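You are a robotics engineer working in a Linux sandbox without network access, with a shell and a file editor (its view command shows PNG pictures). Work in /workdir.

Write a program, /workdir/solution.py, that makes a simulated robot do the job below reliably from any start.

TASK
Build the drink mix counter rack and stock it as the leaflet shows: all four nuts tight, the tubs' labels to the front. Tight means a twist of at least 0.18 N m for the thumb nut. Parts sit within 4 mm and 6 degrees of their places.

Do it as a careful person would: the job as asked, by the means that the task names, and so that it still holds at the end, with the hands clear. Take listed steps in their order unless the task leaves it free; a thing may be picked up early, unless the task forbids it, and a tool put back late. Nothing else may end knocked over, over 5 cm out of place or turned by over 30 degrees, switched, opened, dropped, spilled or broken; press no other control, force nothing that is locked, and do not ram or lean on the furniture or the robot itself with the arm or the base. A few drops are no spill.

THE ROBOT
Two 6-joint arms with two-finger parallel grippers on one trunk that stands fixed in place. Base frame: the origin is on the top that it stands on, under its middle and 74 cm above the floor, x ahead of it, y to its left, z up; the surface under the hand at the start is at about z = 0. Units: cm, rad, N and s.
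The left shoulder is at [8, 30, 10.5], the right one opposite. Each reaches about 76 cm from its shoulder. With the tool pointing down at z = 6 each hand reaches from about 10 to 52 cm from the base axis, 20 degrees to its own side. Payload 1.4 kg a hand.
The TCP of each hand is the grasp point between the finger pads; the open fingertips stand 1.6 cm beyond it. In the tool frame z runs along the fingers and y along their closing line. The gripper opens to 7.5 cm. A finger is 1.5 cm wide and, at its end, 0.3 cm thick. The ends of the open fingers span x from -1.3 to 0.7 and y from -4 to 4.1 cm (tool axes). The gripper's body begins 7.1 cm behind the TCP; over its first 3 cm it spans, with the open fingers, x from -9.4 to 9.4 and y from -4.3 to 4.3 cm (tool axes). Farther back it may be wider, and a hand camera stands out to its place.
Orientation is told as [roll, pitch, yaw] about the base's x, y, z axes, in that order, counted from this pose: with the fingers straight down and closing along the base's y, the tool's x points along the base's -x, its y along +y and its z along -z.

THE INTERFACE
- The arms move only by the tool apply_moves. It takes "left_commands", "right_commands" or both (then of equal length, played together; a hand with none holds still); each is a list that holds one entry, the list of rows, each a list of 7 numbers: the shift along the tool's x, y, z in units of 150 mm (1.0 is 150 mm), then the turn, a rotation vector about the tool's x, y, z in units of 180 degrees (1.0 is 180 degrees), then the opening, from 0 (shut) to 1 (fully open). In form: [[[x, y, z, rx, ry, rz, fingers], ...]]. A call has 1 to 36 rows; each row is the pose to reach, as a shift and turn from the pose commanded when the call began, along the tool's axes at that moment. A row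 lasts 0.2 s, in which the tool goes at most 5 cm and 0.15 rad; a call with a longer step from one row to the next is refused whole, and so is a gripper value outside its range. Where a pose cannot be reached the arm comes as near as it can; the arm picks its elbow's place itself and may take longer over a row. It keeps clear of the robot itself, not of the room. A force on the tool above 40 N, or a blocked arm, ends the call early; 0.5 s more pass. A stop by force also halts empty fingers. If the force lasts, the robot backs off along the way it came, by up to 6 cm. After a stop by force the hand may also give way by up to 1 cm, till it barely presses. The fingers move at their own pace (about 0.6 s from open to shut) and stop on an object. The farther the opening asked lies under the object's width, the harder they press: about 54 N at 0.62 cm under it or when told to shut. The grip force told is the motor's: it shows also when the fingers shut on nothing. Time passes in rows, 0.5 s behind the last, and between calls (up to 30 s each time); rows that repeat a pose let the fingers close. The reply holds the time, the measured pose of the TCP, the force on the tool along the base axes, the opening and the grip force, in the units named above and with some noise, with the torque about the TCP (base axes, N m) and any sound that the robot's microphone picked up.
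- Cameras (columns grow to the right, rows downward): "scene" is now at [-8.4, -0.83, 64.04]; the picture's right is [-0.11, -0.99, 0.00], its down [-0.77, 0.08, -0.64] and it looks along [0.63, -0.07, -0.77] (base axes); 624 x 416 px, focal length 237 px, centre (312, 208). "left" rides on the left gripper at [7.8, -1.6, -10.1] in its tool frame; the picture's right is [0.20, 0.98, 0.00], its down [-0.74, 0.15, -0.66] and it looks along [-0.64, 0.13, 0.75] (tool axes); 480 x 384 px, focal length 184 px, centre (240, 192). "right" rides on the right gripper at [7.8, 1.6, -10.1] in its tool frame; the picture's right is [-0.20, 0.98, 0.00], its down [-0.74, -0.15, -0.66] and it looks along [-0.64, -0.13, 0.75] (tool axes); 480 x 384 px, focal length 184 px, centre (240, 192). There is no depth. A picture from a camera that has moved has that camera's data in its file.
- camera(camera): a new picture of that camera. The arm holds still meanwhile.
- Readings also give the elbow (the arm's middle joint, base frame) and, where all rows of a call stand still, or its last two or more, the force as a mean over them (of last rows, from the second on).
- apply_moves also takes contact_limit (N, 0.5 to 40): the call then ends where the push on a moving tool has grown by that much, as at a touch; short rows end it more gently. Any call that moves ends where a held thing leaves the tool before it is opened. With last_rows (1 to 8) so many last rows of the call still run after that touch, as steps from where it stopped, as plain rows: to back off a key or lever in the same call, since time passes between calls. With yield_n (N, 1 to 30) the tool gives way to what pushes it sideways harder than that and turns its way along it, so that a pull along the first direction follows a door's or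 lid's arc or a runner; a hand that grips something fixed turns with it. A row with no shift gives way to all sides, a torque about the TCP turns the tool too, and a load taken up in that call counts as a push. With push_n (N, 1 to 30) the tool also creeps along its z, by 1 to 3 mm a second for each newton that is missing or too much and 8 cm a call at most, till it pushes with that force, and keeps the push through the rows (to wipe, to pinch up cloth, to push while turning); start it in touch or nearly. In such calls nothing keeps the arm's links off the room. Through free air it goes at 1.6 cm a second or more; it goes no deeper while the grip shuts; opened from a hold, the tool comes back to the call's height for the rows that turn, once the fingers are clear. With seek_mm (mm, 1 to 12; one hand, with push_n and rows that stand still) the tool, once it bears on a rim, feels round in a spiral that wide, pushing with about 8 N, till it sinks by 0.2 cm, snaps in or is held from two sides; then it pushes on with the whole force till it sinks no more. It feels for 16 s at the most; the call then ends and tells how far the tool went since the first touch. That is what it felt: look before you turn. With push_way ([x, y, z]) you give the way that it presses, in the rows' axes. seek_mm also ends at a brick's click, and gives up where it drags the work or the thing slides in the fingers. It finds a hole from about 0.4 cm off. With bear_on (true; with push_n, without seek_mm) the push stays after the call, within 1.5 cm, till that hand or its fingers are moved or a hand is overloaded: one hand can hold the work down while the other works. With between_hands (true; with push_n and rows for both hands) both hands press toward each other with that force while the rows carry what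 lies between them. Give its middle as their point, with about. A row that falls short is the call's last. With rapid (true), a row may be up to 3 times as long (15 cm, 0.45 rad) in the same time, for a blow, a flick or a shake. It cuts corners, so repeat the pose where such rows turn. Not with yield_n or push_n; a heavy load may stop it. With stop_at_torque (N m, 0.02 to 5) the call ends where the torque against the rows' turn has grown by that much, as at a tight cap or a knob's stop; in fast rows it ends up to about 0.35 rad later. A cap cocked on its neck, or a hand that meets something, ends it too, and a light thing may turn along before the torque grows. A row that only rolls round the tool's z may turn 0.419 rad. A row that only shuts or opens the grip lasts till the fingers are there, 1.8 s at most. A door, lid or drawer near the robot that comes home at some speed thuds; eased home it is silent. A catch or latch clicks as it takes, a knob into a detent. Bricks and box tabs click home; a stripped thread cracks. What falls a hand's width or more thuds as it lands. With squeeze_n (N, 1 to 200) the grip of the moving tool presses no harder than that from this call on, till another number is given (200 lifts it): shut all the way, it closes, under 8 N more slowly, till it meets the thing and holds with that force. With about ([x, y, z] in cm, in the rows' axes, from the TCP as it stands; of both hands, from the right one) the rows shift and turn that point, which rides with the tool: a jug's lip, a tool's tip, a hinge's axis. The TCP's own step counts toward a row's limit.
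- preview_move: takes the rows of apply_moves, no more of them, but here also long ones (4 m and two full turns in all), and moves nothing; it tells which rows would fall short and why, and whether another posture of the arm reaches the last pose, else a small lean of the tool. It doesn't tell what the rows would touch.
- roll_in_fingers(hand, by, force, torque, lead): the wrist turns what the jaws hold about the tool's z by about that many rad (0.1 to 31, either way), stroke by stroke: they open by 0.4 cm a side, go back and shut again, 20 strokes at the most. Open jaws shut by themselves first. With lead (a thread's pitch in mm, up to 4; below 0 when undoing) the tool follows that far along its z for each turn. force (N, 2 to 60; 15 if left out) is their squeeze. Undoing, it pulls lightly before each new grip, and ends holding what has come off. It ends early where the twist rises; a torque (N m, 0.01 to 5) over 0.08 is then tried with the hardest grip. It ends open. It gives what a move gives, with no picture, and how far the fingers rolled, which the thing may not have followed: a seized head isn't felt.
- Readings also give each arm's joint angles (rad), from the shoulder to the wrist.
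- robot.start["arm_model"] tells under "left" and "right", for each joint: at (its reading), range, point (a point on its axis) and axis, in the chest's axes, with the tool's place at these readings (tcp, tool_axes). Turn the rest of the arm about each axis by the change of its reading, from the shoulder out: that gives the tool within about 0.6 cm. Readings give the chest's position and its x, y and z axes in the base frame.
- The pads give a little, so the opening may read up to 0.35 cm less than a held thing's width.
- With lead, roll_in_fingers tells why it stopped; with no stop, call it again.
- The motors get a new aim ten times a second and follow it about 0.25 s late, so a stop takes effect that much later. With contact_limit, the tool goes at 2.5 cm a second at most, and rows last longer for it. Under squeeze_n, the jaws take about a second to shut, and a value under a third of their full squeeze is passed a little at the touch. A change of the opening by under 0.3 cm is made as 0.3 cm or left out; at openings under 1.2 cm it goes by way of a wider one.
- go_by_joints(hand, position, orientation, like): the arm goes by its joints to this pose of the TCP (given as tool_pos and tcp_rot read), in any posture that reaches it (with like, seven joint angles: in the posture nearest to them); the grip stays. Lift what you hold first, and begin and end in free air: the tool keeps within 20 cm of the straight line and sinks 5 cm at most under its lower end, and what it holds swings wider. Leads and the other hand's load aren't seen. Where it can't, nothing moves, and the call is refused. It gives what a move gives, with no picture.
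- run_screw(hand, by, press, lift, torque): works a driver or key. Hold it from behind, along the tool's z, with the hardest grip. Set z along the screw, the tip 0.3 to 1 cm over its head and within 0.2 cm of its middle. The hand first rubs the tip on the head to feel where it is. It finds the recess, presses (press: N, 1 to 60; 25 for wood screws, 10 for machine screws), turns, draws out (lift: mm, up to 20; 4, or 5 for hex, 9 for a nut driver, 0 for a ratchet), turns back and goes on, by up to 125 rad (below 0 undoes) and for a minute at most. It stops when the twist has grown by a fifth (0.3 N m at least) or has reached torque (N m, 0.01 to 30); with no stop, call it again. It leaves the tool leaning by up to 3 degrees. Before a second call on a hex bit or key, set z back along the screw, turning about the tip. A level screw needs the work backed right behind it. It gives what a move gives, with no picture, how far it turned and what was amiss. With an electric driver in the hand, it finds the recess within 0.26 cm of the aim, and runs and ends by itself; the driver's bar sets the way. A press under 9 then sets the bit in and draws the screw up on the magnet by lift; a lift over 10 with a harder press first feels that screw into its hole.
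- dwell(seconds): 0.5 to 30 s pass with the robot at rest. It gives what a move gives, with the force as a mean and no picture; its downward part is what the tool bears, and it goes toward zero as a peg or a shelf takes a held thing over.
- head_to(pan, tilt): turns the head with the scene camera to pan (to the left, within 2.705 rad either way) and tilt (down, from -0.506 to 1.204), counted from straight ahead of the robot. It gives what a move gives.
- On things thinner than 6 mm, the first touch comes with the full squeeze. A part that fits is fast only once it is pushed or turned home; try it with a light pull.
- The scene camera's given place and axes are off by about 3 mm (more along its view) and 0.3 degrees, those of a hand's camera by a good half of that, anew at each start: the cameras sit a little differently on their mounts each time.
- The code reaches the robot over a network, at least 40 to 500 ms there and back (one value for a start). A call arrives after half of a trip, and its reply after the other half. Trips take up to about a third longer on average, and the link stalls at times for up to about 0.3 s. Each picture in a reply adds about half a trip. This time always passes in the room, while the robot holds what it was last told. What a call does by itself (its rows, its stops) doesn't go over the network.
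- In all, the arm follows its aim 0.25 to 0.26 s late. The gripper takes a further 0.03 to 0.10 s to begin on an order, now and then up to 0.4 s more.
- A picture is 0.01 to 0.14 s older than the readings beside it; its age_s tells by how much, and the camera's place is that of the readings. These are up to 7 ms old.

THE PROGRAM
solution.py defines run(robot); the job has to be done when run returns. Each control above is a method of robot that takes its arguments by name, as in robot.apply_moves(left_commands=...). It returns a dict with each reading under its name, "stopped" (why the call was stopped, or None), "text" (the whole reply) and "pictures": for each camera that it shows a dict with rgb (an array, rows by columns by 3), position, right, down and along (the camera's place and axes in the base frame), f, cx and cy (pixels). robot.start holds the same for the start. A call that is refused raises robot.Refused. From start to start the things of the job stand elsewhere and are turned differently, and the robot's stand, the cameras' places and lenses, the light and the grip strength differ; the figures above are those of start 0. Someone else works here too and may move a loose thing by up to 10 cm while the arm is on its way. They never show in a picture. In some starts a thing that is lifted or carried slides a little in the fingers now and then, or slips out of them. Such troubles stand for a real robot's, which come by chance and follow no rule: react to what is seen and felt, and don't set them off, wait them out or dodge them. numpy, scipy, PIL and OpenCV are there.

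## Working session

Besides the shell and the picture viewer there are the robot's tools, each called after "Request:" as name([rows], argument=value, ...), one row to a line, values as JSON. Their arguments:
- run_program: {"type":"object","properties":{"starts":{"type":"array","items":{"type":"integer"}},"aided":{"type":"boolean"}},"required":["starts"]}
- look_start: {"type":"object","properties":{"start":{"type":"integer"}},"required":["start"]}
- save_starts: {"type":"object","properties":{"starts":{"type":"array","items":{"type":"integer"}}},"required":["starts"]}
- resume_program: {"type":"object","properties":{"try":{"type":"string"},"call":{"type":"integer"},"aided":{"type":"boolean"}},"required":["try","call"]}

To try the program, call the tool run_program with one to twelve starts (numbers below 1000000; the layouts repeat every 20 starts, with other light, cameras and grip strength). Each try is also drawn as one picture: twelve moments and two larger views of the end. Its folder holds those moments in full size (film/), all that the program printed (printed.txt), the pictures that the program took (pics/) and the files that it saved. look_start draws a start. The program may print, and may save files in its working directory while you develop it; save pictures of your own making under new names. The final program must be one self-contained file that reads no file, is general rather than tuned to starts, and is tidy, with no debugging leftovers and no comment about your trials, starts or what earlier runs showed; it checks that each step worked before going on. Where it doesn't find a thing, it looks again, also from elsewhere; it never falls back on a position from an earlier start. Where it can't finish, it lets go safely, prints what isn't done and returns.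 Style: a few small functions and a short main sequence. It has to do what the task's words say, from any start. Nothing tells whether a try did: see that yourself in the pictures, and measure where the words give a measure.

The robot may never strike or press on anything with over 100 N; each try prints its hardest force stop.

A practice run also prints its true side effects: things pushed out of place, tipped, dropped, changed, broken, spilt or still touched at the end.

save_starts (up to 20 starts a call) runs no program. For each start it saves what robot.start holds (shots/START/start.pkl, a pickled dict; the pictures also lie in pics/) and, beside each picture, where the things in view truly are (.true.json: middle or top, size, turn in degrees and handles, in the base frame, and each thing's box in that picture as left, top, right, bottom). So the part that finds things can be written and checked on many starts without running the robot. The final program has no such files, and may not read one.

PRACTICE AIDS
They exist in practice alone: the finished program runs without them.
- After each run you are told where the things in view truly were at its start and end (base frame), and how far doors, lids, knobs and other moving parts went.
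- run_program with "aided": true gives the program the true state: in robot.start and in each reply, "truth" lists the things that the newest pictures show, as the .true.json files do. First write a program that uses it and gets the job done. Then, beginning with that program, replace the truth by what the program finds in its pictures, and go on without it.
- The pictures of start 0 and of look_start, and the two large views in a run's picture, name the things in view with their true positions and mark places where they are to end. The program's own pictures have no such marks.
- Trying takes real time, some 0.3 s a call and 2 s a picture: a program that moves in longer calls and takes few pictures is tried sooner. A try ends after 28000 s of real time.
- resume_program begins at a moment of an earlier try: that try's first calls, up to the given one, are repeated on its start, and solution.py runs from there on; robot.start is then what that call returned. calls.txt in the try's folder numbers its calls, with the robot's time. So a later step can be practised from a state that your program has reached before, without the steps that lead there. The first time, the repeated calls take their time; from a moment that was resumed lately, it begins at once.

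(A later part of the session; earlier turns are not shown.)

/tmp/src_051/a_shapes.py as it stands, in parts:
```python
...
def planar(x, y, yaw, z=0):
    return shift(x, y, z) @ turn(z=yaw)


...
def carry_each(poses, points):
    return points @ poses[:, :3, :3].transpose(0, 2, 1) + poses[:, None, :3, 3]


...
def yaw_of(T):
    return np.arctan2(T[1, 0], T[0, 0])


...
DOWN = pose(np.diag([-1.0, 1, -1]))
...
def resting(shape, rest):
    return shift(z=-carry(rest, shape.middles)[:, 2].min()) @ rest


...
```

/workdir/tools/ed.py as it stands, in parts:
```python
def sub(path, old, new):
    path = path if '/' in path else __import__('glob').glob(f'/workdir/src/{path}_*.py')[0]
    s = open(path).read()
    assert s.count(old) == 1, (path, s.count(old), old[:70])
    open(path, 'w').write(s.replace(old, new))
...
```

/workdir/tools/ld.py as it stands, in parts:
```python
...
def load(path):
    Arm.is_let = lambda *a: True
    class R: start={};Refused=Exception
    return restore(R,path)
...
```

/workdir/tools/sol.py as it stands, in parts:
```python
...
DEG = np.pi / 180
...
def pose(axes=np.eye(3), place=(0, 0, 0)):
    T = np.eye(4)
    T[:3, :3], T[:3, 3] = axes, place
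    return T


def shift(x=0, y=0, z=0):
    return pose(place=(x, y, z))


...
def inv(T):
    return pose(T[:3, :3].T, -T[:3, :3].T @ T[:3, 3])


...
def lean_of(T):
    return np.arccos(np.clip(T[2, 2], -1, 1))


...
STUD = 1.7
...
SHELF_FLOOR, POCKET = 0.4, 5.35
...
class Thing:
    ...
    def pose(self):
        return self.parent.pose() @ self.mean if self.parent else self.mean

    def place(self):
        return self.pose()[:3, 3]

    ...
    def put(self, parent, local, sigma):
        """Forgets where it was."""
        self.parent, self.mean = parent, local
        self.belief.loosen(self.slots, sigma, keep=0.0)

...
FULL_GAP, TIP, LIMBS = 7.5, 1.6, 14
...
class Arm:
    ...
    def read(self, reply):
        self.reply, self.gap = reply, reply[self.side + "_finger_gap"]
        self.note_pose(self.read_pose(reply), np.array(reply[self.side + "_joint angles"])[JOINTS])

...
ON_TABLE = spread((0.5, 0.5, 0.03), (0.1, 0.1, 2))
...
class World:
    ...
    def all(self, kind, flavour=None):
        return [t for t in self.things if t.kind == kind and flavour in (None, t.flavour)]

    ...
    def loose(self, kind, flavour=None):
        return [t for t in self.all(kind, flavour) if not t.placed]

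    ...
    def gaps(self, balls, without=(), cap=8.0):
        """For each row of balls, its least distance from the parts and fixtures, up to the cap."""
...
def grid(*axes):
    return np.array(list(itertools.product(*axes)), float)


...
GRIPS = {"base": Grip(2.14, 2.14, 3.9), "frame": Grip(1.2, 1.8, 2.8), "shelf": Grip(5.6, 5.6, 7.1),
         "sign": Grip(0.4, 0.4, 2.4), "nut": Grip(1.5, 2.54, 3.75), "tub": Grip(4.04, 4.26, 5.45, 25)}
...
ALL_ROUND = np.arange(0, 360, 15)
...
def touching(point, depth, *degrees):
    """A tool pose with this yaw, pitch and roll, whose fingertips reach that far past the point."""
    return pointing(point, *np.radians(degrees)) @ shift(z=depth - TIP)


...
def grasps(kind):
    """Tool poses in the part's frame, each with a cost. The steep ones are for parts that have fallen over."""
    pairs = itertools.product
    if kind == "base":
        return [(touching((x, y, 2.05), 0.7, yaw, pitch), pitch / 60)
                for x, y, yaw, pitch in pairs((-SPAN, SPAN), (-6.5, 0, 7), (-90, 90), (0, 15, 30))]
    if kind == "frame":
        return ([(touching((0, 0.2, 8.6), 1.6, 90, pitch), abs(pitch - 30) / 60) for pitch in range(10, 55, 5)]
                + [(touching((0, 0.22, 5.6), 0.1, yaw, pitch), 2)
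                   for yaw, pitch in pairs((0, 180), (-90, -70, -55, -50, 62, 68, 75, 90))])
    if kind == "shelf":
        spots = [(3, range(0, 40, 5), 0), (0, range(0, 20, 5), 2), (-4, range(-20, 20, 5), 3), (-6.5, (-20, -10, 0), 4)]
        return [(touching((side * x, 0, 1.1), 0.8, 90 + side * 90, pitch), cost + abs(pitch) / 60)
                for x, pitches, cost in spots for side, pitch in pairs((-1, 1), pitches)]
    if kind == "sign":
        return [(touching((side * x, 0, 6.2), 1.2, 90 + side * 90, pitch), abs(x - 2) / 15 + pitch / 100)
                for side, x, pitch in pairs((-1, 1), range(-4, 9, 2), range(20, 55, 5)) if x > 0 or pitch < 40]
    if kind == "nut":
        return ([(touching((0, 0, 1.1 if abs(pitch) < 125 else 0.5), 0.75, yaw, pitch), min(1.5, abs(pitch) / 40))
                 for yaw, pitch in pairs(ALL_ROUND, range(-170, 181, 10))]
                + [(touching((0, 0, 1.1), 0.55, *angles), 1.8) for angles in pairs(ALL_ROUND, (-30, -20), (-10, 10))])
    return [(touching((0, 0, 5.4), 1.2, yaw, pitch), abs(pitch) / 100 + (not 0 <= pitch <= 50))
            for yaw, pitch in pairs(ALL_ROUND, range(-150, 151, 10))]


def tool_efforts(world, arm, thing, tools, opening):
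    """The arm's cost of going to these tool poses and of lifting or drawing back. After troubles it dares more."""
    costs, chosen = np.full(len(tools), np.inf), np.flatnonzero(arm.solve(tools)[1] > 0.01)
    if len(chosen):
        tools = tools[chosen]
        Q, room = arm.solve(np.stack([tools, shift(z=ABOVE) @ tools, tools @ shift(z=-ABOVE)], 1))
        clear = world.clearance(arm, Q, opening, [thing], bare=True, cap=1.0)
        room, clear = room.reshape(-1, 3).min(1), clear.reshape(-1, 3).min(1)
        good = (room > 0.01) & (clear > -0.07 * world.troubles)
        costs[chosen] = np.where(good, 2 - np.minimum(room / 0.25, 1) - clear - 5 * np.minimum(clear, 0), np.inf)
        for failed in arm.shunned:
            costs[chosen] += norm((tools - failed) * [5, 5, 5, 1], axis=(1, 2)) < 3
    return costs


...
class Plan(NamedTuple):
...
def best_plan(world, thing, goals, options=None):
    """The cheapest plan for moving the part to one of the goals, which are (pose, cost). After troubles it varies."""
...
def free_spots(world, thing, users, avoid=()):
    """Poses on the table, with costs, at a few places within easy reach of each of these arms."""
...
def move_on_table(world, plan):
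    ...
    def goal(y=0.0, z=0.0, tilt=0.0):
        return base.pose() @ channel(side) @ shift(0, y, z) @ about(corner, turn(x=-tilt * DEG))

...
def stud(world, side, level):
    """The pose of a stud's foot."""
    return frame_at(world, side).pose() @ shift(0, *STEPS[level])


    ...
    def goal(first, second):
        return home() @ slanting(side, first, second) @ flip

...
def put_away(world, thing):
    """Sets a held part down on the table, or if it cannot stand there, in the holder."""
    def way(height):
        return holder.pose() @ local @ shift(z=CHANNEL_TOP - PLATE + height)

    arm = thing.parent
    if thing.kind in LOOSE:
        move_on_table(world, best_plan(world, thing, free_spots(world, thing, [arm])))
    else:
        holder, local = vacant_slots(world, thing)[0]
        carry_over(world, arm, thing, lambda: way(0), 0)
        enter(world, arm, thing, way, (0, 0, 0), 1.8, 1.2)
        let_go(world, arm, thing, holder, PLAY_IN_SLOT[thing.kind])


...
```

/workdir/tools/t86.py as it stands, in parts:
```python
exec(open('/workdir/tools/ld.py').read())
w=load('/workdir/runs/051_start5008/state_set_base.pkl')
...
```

```bash
cd /workdir && head -5 runs/051_start5000/moves.txt | cut -c1-250; grep -h "^\[41[0-3] " runs/052_start2127/moves.txt | cut -c1-200; sed -n '/^def shelf_shape/,/^$/p;/^SHAPES/,/^$/p' src/a_shapes.py
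```

```text
[1 3s] l n6 at[29.92 29.63 21.98] tilt32.1 cmd-meas[0.02 0.08 0.04] dq[-0.2 -0.1  0.1 -0.1 -0.1 -0.3] F[1.5, 0.2, 2.1] T[0.0, 0.04, 0.02] gap7.5 
[2 9s] l n25 at[ 1.03 71.5  28.68] tilt54.3 cmd-meas[-0.25  0.42  0.33] dq[-0.4  0.5 -0.7 -0.6 -0.3 -0.2] F[0.9, -2.5, -0.9] T[-0.06, -0.03, -0.02] gap7.5 
[3 12s] r n6 at[ 29.84 -29.81  22.05] tilt31.9 cmd-meas[ 0.1   0.04 -0.03] dq[ 0.2 -0.2  0.4 -0.6  0.2  0. ] F[0.7, -0.6, 1.8] T[0.0, 0.02, -0.01] gap7.5 
[4 17s] r n25 at[  1.14 -71.58  28.61] tilt54.4 cmd-meas[-0.33 -0.38  0.42] dq[-0.4  0.6 -1.  -0.3 -0.2 -0.3] F[0.9, 1.1, -1.8] T[0.03, -0.04, -0.03] gap7.5 
[8 29s] l n22 at[35.95 43.08 38.91] tilt74.8 cmd-meas[-0.07 -0.7   0.23] dq[ 0.8 -0.7  0.2 -0.1 -0.3  0.3] F[-0.7, 1.8, -1.3] T[0.03, -0.05, 0.0] gap7.5 
[410 841s] l n6 at[15.57 -2.44  7.03] tilt0.3 cmd-meas[ 0.34  0.1  -0.34] dq[-0.2  0.2  0.5 -0.5  0.4 -0.1] F[-1.3, 1.1, 1.0] T[0.02, 0.05, -0.04] gap3.71 
[411 846s] l n1 at[15.59 -2.46  7.04] tilt0.3 cmd-meas[ 0.32  0.12 -0.35] dq[-0.3  0.3  0.5 -0.5  0.6  0.4] F[-0.9, -0.5, 2.1] T[0.02, -0.05, -0.23] gap2.67 200 
[412 848s] l n4 at[15.61 -2.42  9.  ] tilt0.8 cmd-meas[ 0.35 -0.01  0.88] dq[-0.3 -0.8 -1.   0.8  0.4 -0.2] F[-0.3, 1.0, -3.5] T[0.14, 0.09, -0.02] gap2.64 
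SHAPES = {
    "base": Shape([[(-12.5, 12.5), (-9.25, 9.75), (0, PLATE)], [(-12.35, 12.35), (-9.75, -9.25), (0, PLATE)]]
                  + [[(x + side * 0.77, x + side * 1.05), (-8.7, 9.25), (0.5, CHANNEL_TOP)]
                     for x in (-SPAN, SPAN) for side in (-1, 1)]
                  + [[(x - 1.05, x + 1.05), ends, (0.5, CHANNEL_TOP)]
                     for x in (-SPAN, SPAN) for ends in ((-8.7, -8.4), (8.95, 9.25))]),
    "frame": Shape([[BAR, (-8.5, 8.5), (0, 1.8)], [BAR, (-8.5, 1.12), (0, STEPS["lower"][1])],
                    [BAR, (-0.68, 1.12), (0, STEPS["upper"][1])], [BAR, (-0.68, 8.5), (8.42, STEPS["upper"][1])],
                    [BAR, (6.74, 8.5), (0, SLOT_BOTTOM)], [BAR, (6.74, SLOT_Y - 0.24), (0, POST_TOP)],
                    [BAR, (SLOT_Y + 0.24, 8.5), (0, POST_TOP)]],
                   rounds=[(0, y, 0.27, z, z + STUD) for y, z in STEPS.values()]),
    "shelf": Shape([[(-12.5, 12.5), (-2.8, 2.8), (0, SHELF_FLOOR)]]
                   + [[(-8.46, 8.46), (side * 2.45, side * 2.8), (0, 1.79)] for side in (-1, 1)]
                   + [[(x - 0.14, x + 0.14), (-2.7, 2.7), (0, 1.2)] for x in (-7.95, -2.74, 2.74, 7.95)],
                   rims=[(x, 0, 0.36, SHELF_FLOOR) for x in (-SPAN, SPAN)]),
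    "sign": Shape([[(-12.5, 12.5), (-0.19, 0.19), (NOTCH, SIGN_HEIGHT)],
                   [(-9.92, 9.92), (-0.19, 0.19), (0, SIGN_HEIGHT)]]),
    "nut": Shape(rounds=[(0, 0, 1.27, 0.51, NUT_HEIGHT), (0, 0, 0.69, 0, 0.51)], rims=[(0, 0, 0.28, NUT_HEIGHT)]),
    "tub": Shape(rounds=[(0, 0, 2.04, 0, 4.9), (0, 0, 2.14, 4.9, TUB_HEIGHT)], seam=4.9),
    "holder": Shape([[(-7.05, 7.05), (-9.5, 9.5), (0, 0.9)]]
                    + [[(x + side * gap, x + side * (gap + 0.58)), (-8.35, 8.35), (0, 2.58)]
                       for x, gap in ((-5.22, 0.4), (0, 0.8), (5.22, 0.8)) for side in (-1, 1)]),
}
```

```bash
cd /workdir && cp -r src /tmp/src_052 && grep -n "^DOWN\|^def carry_each" -A3 src/a_shapes.py | head -12 && python3 - <<'E'
exec(open('tools/ed.py').read())
sub('f','''        good = (room > 0.01) & (clear > -0.07 * world.troubles)
''','''        good = (room > 0.01) & (clear > -0.07 * world.troubles) & ~pinch_more(world, thing, tools, opening)
''')
sub('f','''def tool_efforts(''','''def pinch_more(world, thing, tools, opening):
    """At which of these tool poses another part lies between a fingertip and this one."""
    widths = np.linspace(GRIPS[thing.kind].least, opening, 6)
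    points = carry_each(tools, grid([0], np.r_[-widths, widths] / 2, [TIP - 0.1]))
    return world.gaps(np.pad(points, ((0, 0), (0, 0), (0, 1))), [thing], 1.0) < 0


def tool_efforts(''')
sub('f','''                + [(touching((0, 0, 1.1), 0.55, *angles), 1.8) for angles in pairs(ALL_ROUND, (-30, -20), (-10, 10))])
''','''                + [(touching((0, 0, 1.1), 0.55, *angles), 1.8) for angles in pairs(ALL_ROUND, (-30, -20), (-10, 10))]
                + [(touching((0, 0, 1.1), 0.1, *angles), 2.2) for angles in pairs(ALL_ROUND, (0, 15))])
''')
sub('k','''    """Sets a held part down on the table, or if it cannot stand there, in the holder."""
''','''    """Sets a held part down on the table, at worst just as it hangs in the fingers; a frame or sign in the holder."""
''')
sub('k','''        move_on_table(world, best_plan(world, thing, free_spots(world, thing, [arm])))
''','''        spots, hanging = free_spots(world, thing, [arm]), resting(thing.shape, DOWN @ thing.mean)
        spots += [(planar(*spot[:2, 3], yaw_of(spot), height) @ hanging, cost + 6 + height)
                  for spot, cost in spots for height in (0, 0.8, 1.6)]
        move_on_table(world, best_plan(world, thing, spots))
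''')
E
tools/build.sh dev/dev.py dev/x10.py; cat tools/ld.py | head -30; ls runs/052_start2120/*.pkl
```

```text
63:def carry_each(poses, points):
64-    return points @ poses[:, :3, :3].transpose(0, 2, 1) + poses[:, None, :3, 3]
65-
66-
--
106:DOWN = pose(np.diag([-1.0, 1, -1]))
107-
108-
109-def pointing(place, yaw, pitch=0.0, roll=0.0):
import sys,pickle,time,glob
exec(open('/workdir/tools/sol.py').read())
World.__init__=globals().get('_World_init',World.__init__)
def load(path):
    Arm.is_let = lambda *a: True
    class R: start={};Refused=Exception
    return restore(R,path)
import json
from PIL import Image
def pic(path):
    j=json.load(open(path+'.json')); j['rgb']=np.array(Image.open(path+'.png').convert('RGB')); return j
def hand_view(w,path):
    p=pic(path); arm=w.left if 'left' in path else w.right
    arm.q=arm.solve_nominal((given_pose(p)@inv(arm.mount))[None])[0][0]; o=w.other(arm); o.q=o.solve(o.parked())[0][0]; arm.gap=1
    return arm.view(p)
runs/052_start2120/state_fail.pkl
runs/052_start2120/state_fit_shelf.pkl
runs/052_start2120/state_look_around.pkl
runs/052_start2120/state_set_base.pkl
```

```bash
cd /workdir && cat > /tmp/t1.py <<'E'
exec(open('/workdir/tools/ld.py').read())
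w=load('runs/052_start2120/state_fail.pkl')
nut=[t for t in w.things if isinstance(t.parent,Arm)][0]
def move_on_table(world, plan): print(plan.cost, plan.goal, plan.goal@inv(plan.thing.mean))
w.troubles=1
t=time.time(); put_away(w,nut); print(time.time()-t)
w=load('runs/052_start2127/state_fit_shelf.pkl')
nut=w.loose('nut')[0]; sh=[s for s in w.all('shelf') if s.placed]; sh=min(sh,key=lambda s:s.place()[2])
goals=[(shift(*stud(w,-1,'lower')[:3,3])@planar(0,0,y*DEG,STUD-0.8),0) for y in ALL_ROUND]
for tr in (1,3):
  w.troubles=tr
  for x,y in ((0,0),(0,-1.17),(1.3,-1.17),(-1.3,1.17),(4.2,1.17),(6.5,-1.17),(-5,-1.17)):
    nut.put(None, sh.pose()@shift(x,y,SHELF_FLOOR), ON_TABLE)
    t=time.time(); p=best_plan(w,nut,goals)
    print(tr,x,y,round(p.cost,2), p.arm and (p.arm.side, round(yaw_of(p.grasp@DOWN)/DEG), round(lean_of(p.grasp@DOWN)/DEG), (p.grasp@[0,0,TIP,1])[:3].round(2)), round(time.time()-t,1))
E
python3 /tmp/t1.py
```

```text
7.184638685850565 [[ 0.87  0.33  0.37 36.1 ]
 [-0.49  0.49  0.72 -4.29]
 [ 0.06 -0.81  0.59  0.72]
 [ 0.    0.    0.    1.  ]] [[-0.5  -0.87 -0.   36.  ]
 [-0.87  0.5  -0.   -4.28]
 [-0.    0.   -1.    1.96]
 [ 0.    0.    0.    1.  ]]
0.1088402271270752
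1 0 0 1.02 ('left', -90, 0, array([0.  , 0.  , 0.35])) 0.4
1 0 -1.17 1.79 ('left', -90, 10, array([-0.  , -0.13,  0.36])) 0.3
1 1.3 -1.17 2.91 ('left', -90, 0, array([0., 0., 1.])) 0.2
1 -1.3 1.17 2.93 ('left', -90, 0, array([0., 0., 1.])) 0.2
1 4.2 1.17 3.33 ('left', -75, 0, array([0., 0., 1.])) 0.2
1 6.5 -1.17 3.29 ('left', -90, 0, array([0., 0., 1.])) 0.2
1 -5 -1.17 3.18 ('left', -75, 0, array([0., 0., 1.])) 0.2
3 0 0 1.1 ('left', -75, 0, array([0.  , 0.  , 0.35])) 0.3
3 0 -1.17 1.87 ('left', -90, 10, array([-0.  , -0.13,  0.36])) 0.3
3 1.3 -1.17 3.44 ('left', -75, 15, array([ 0.01, -0.03,  1.  ])) 0.2
3 -1.3 1.17 3.29 ('left', -75, 15, array([ 0.01, -0.03,  1.  ])) 0.2
3 4.2 1.17 3.08 ('left', -90, 0, array([0., 0., 1.])) 0.2
3 6.5 -1.17 3.17 ('right', 90, 15, array([0.  , 0.03, 1.  ])) 0.2
3 -5 -1.17 3.6 ('left', -90, 0, array([0., 0., 1.])) 0.2
```

```bash
cd /workdir && cat tools/dryall.sh tools/final.sh; time SEED=3 tools/dryall.sh 12 13 14 15 2>&1 | tail -12 | cut -c1-200
```

```text
#!/bin/bash
cd /workdir; export OMP_NUM_THREADS=1 OPENBLAS_NUM_THREADS=1
echo ${@:-$(seq 0 19)} | tr ' ' '\n' | xargs -P 2 -I{} sh -c 'timeout 280 python3 tools/dry.py {} 2>&1 | grep -v ^checkpoint | tail -n 8 | grep -v "^missing" | cut -c1-220'
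#!/bin/bash
cd /workdir
cat src/[a-z]_*.py | grep -v '^ *log(' > solution.py
python3 -c "compile(open('solution.py').read(),'s','exec')"; grep -n "log(\|traceback" solution.py | grep -v "np.log\|of log"; awk 'length>120' solution.py; wc -l solution.py
12 cpu 64 rows 935s [21. -0.] -89 semmD 60 13.0 3.4 0 True fr fr sh sh nu:0/85 nu:0/95 nu:0/50 nu:0/55 si st st stm st st st ch wi
13 cpu 67 rows 935s [20.  5.] -79 semmmDD 60 17.0 3.1 0 True fr fr sh sh nu:0/80 nu:0/80 nu:0/50 nu:0/55 si st st st st st st ch wi
14 cpu 68 rows 953s [19.  0.] -91 semmmmD 70 10.0 2.8 0 True fr fr sh sh nu:0/85 nu:0/100 nu:0/55 nu:0/55 si st st st st st stm ch wi
   15 ['lower', 1] TROUBLE no viewpoint
15 cpu 95 rows 987s [20. -3.] -91 semmmmD 60 8.0 2.7 0 True fr fr sh sh nu:0/80 nu:0/95 nu:0/50 nu:0/55 si st st stm st st! st ch wi
real	2m43.833s
user	4m53.275s
sys	0m0.960s
```

```bash
cd /workdir && cp -r src /tmp/src_053 && tools/final.sh && (python3 -m pyflakes solution.py 2>&1 | head; python3 - <<'E'
import ast,builtins,re
src=open('solution.py').read(); t=ast.parse(src)
names=[n.id for n in ast.walk(t) if isinstance(n,ast.Name) and isinstance(n.ctx,ast.Load)]
attrs=[n.attr for n in ast.walk(t) if isinstance(n,ast.Attribute)]
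used=set(names)|set(attrs)
for n in ast.walk(t):
    if isinstance(n,(ast.FunctionDef,ast.ClassDef)) and n.name not in used and not n.name.startswith('__'): print('unused def',n.name)
    if isinstance(n,(ast.Import,ast.ImportFrom)):
        for a in n.names:
            if (a.asname or a.name).split('.')[0] not in used: print('unused import',a.name)
for n in t.body:
    if isinstance(n,ast.Assign):
        for m in ast.walk(n):
            if isinstance(m,ast.Name) and isinstance(m.ctx,ast.Store) and m.id not in used: print('unused const',m.id)
for f in ast.walk(t):
    if isinstance(f,ast.FunctionDef):
        st={m.id for m in ast.walk(f) if isinstance(m,ast.Name) and isinstance(m.ctx,ast.Store)}|{a.arg for a in f.args.args}
        ld={m.id for m in ast.walk(f) if isinstance(m,ast.Name) and isinstance(m.ctx,ast.Load)}
        u=st-ld-{'_','self'}
        if u: print(f.name,u)
import symtable
g={}; exec(compile(src,'s','exec'),g)
def walk(tb):
    for s in tb.get_symbols():
        if s.is_global() and s.is_referenced() and s.get_name() not in g and not hasattr(builtins,s.get_name()): print('undefined',s.get_name(),tb.get_name())
    for c in tb.get_children(): walk(c)
walk(symtable.symtable(src,'s','exec'))
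E
); head -40 solution.py
```

```text
2756 solution.py
python3.13: No module named pyflakes
undefined x top
undefined side top
undefined ends top
undefined y top
undefined z top
undefined gap top
undefined tilt top
undefined tilts top
undefined count top
undefined r top
undefined k top
undefined n top
undefined flavour top
undefined name top
undefined level top
undefined place top
"""Builds the drink mix counter rack and stocks it.

Lengths are in cm and angles in rad; a pose is a 4 x 4 matrix, a twist is (shift, turn). One Kalman filter holds
the calibration of arms and cameras and the poses of all parts; every picture updates it by the parts' edges.
"""
import contextlib
import functools
import itertools
from typing import NamedTuple

import cv2
import numpy as np
from scipy.ndimage import gaussian_filter1d
from scipy.sparse.csgraph import dijkstra
from scipy.spatial import KDTree
from scipy.spatial.distance import cdist
from scipy.spatial.transform import Rotation

DEG = np.pi / 180
RANDOM = np.random.default_rng(0)
norm = np.linalg.norm


class Trouble(Exception):
    """A step did not work."""


# ---------------------------------------------------------------- poses

def pose(axes=np.eye(3), place=(0, 0, 0)):
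    T = np.eye(4)
    T[:3, :3], T[:3, 3] = axes, place
    return T


def shift(x=0, y=0, z=0):
    return pose(place=(x, y, z))


def turn(x=0, y=0, z=0):
```

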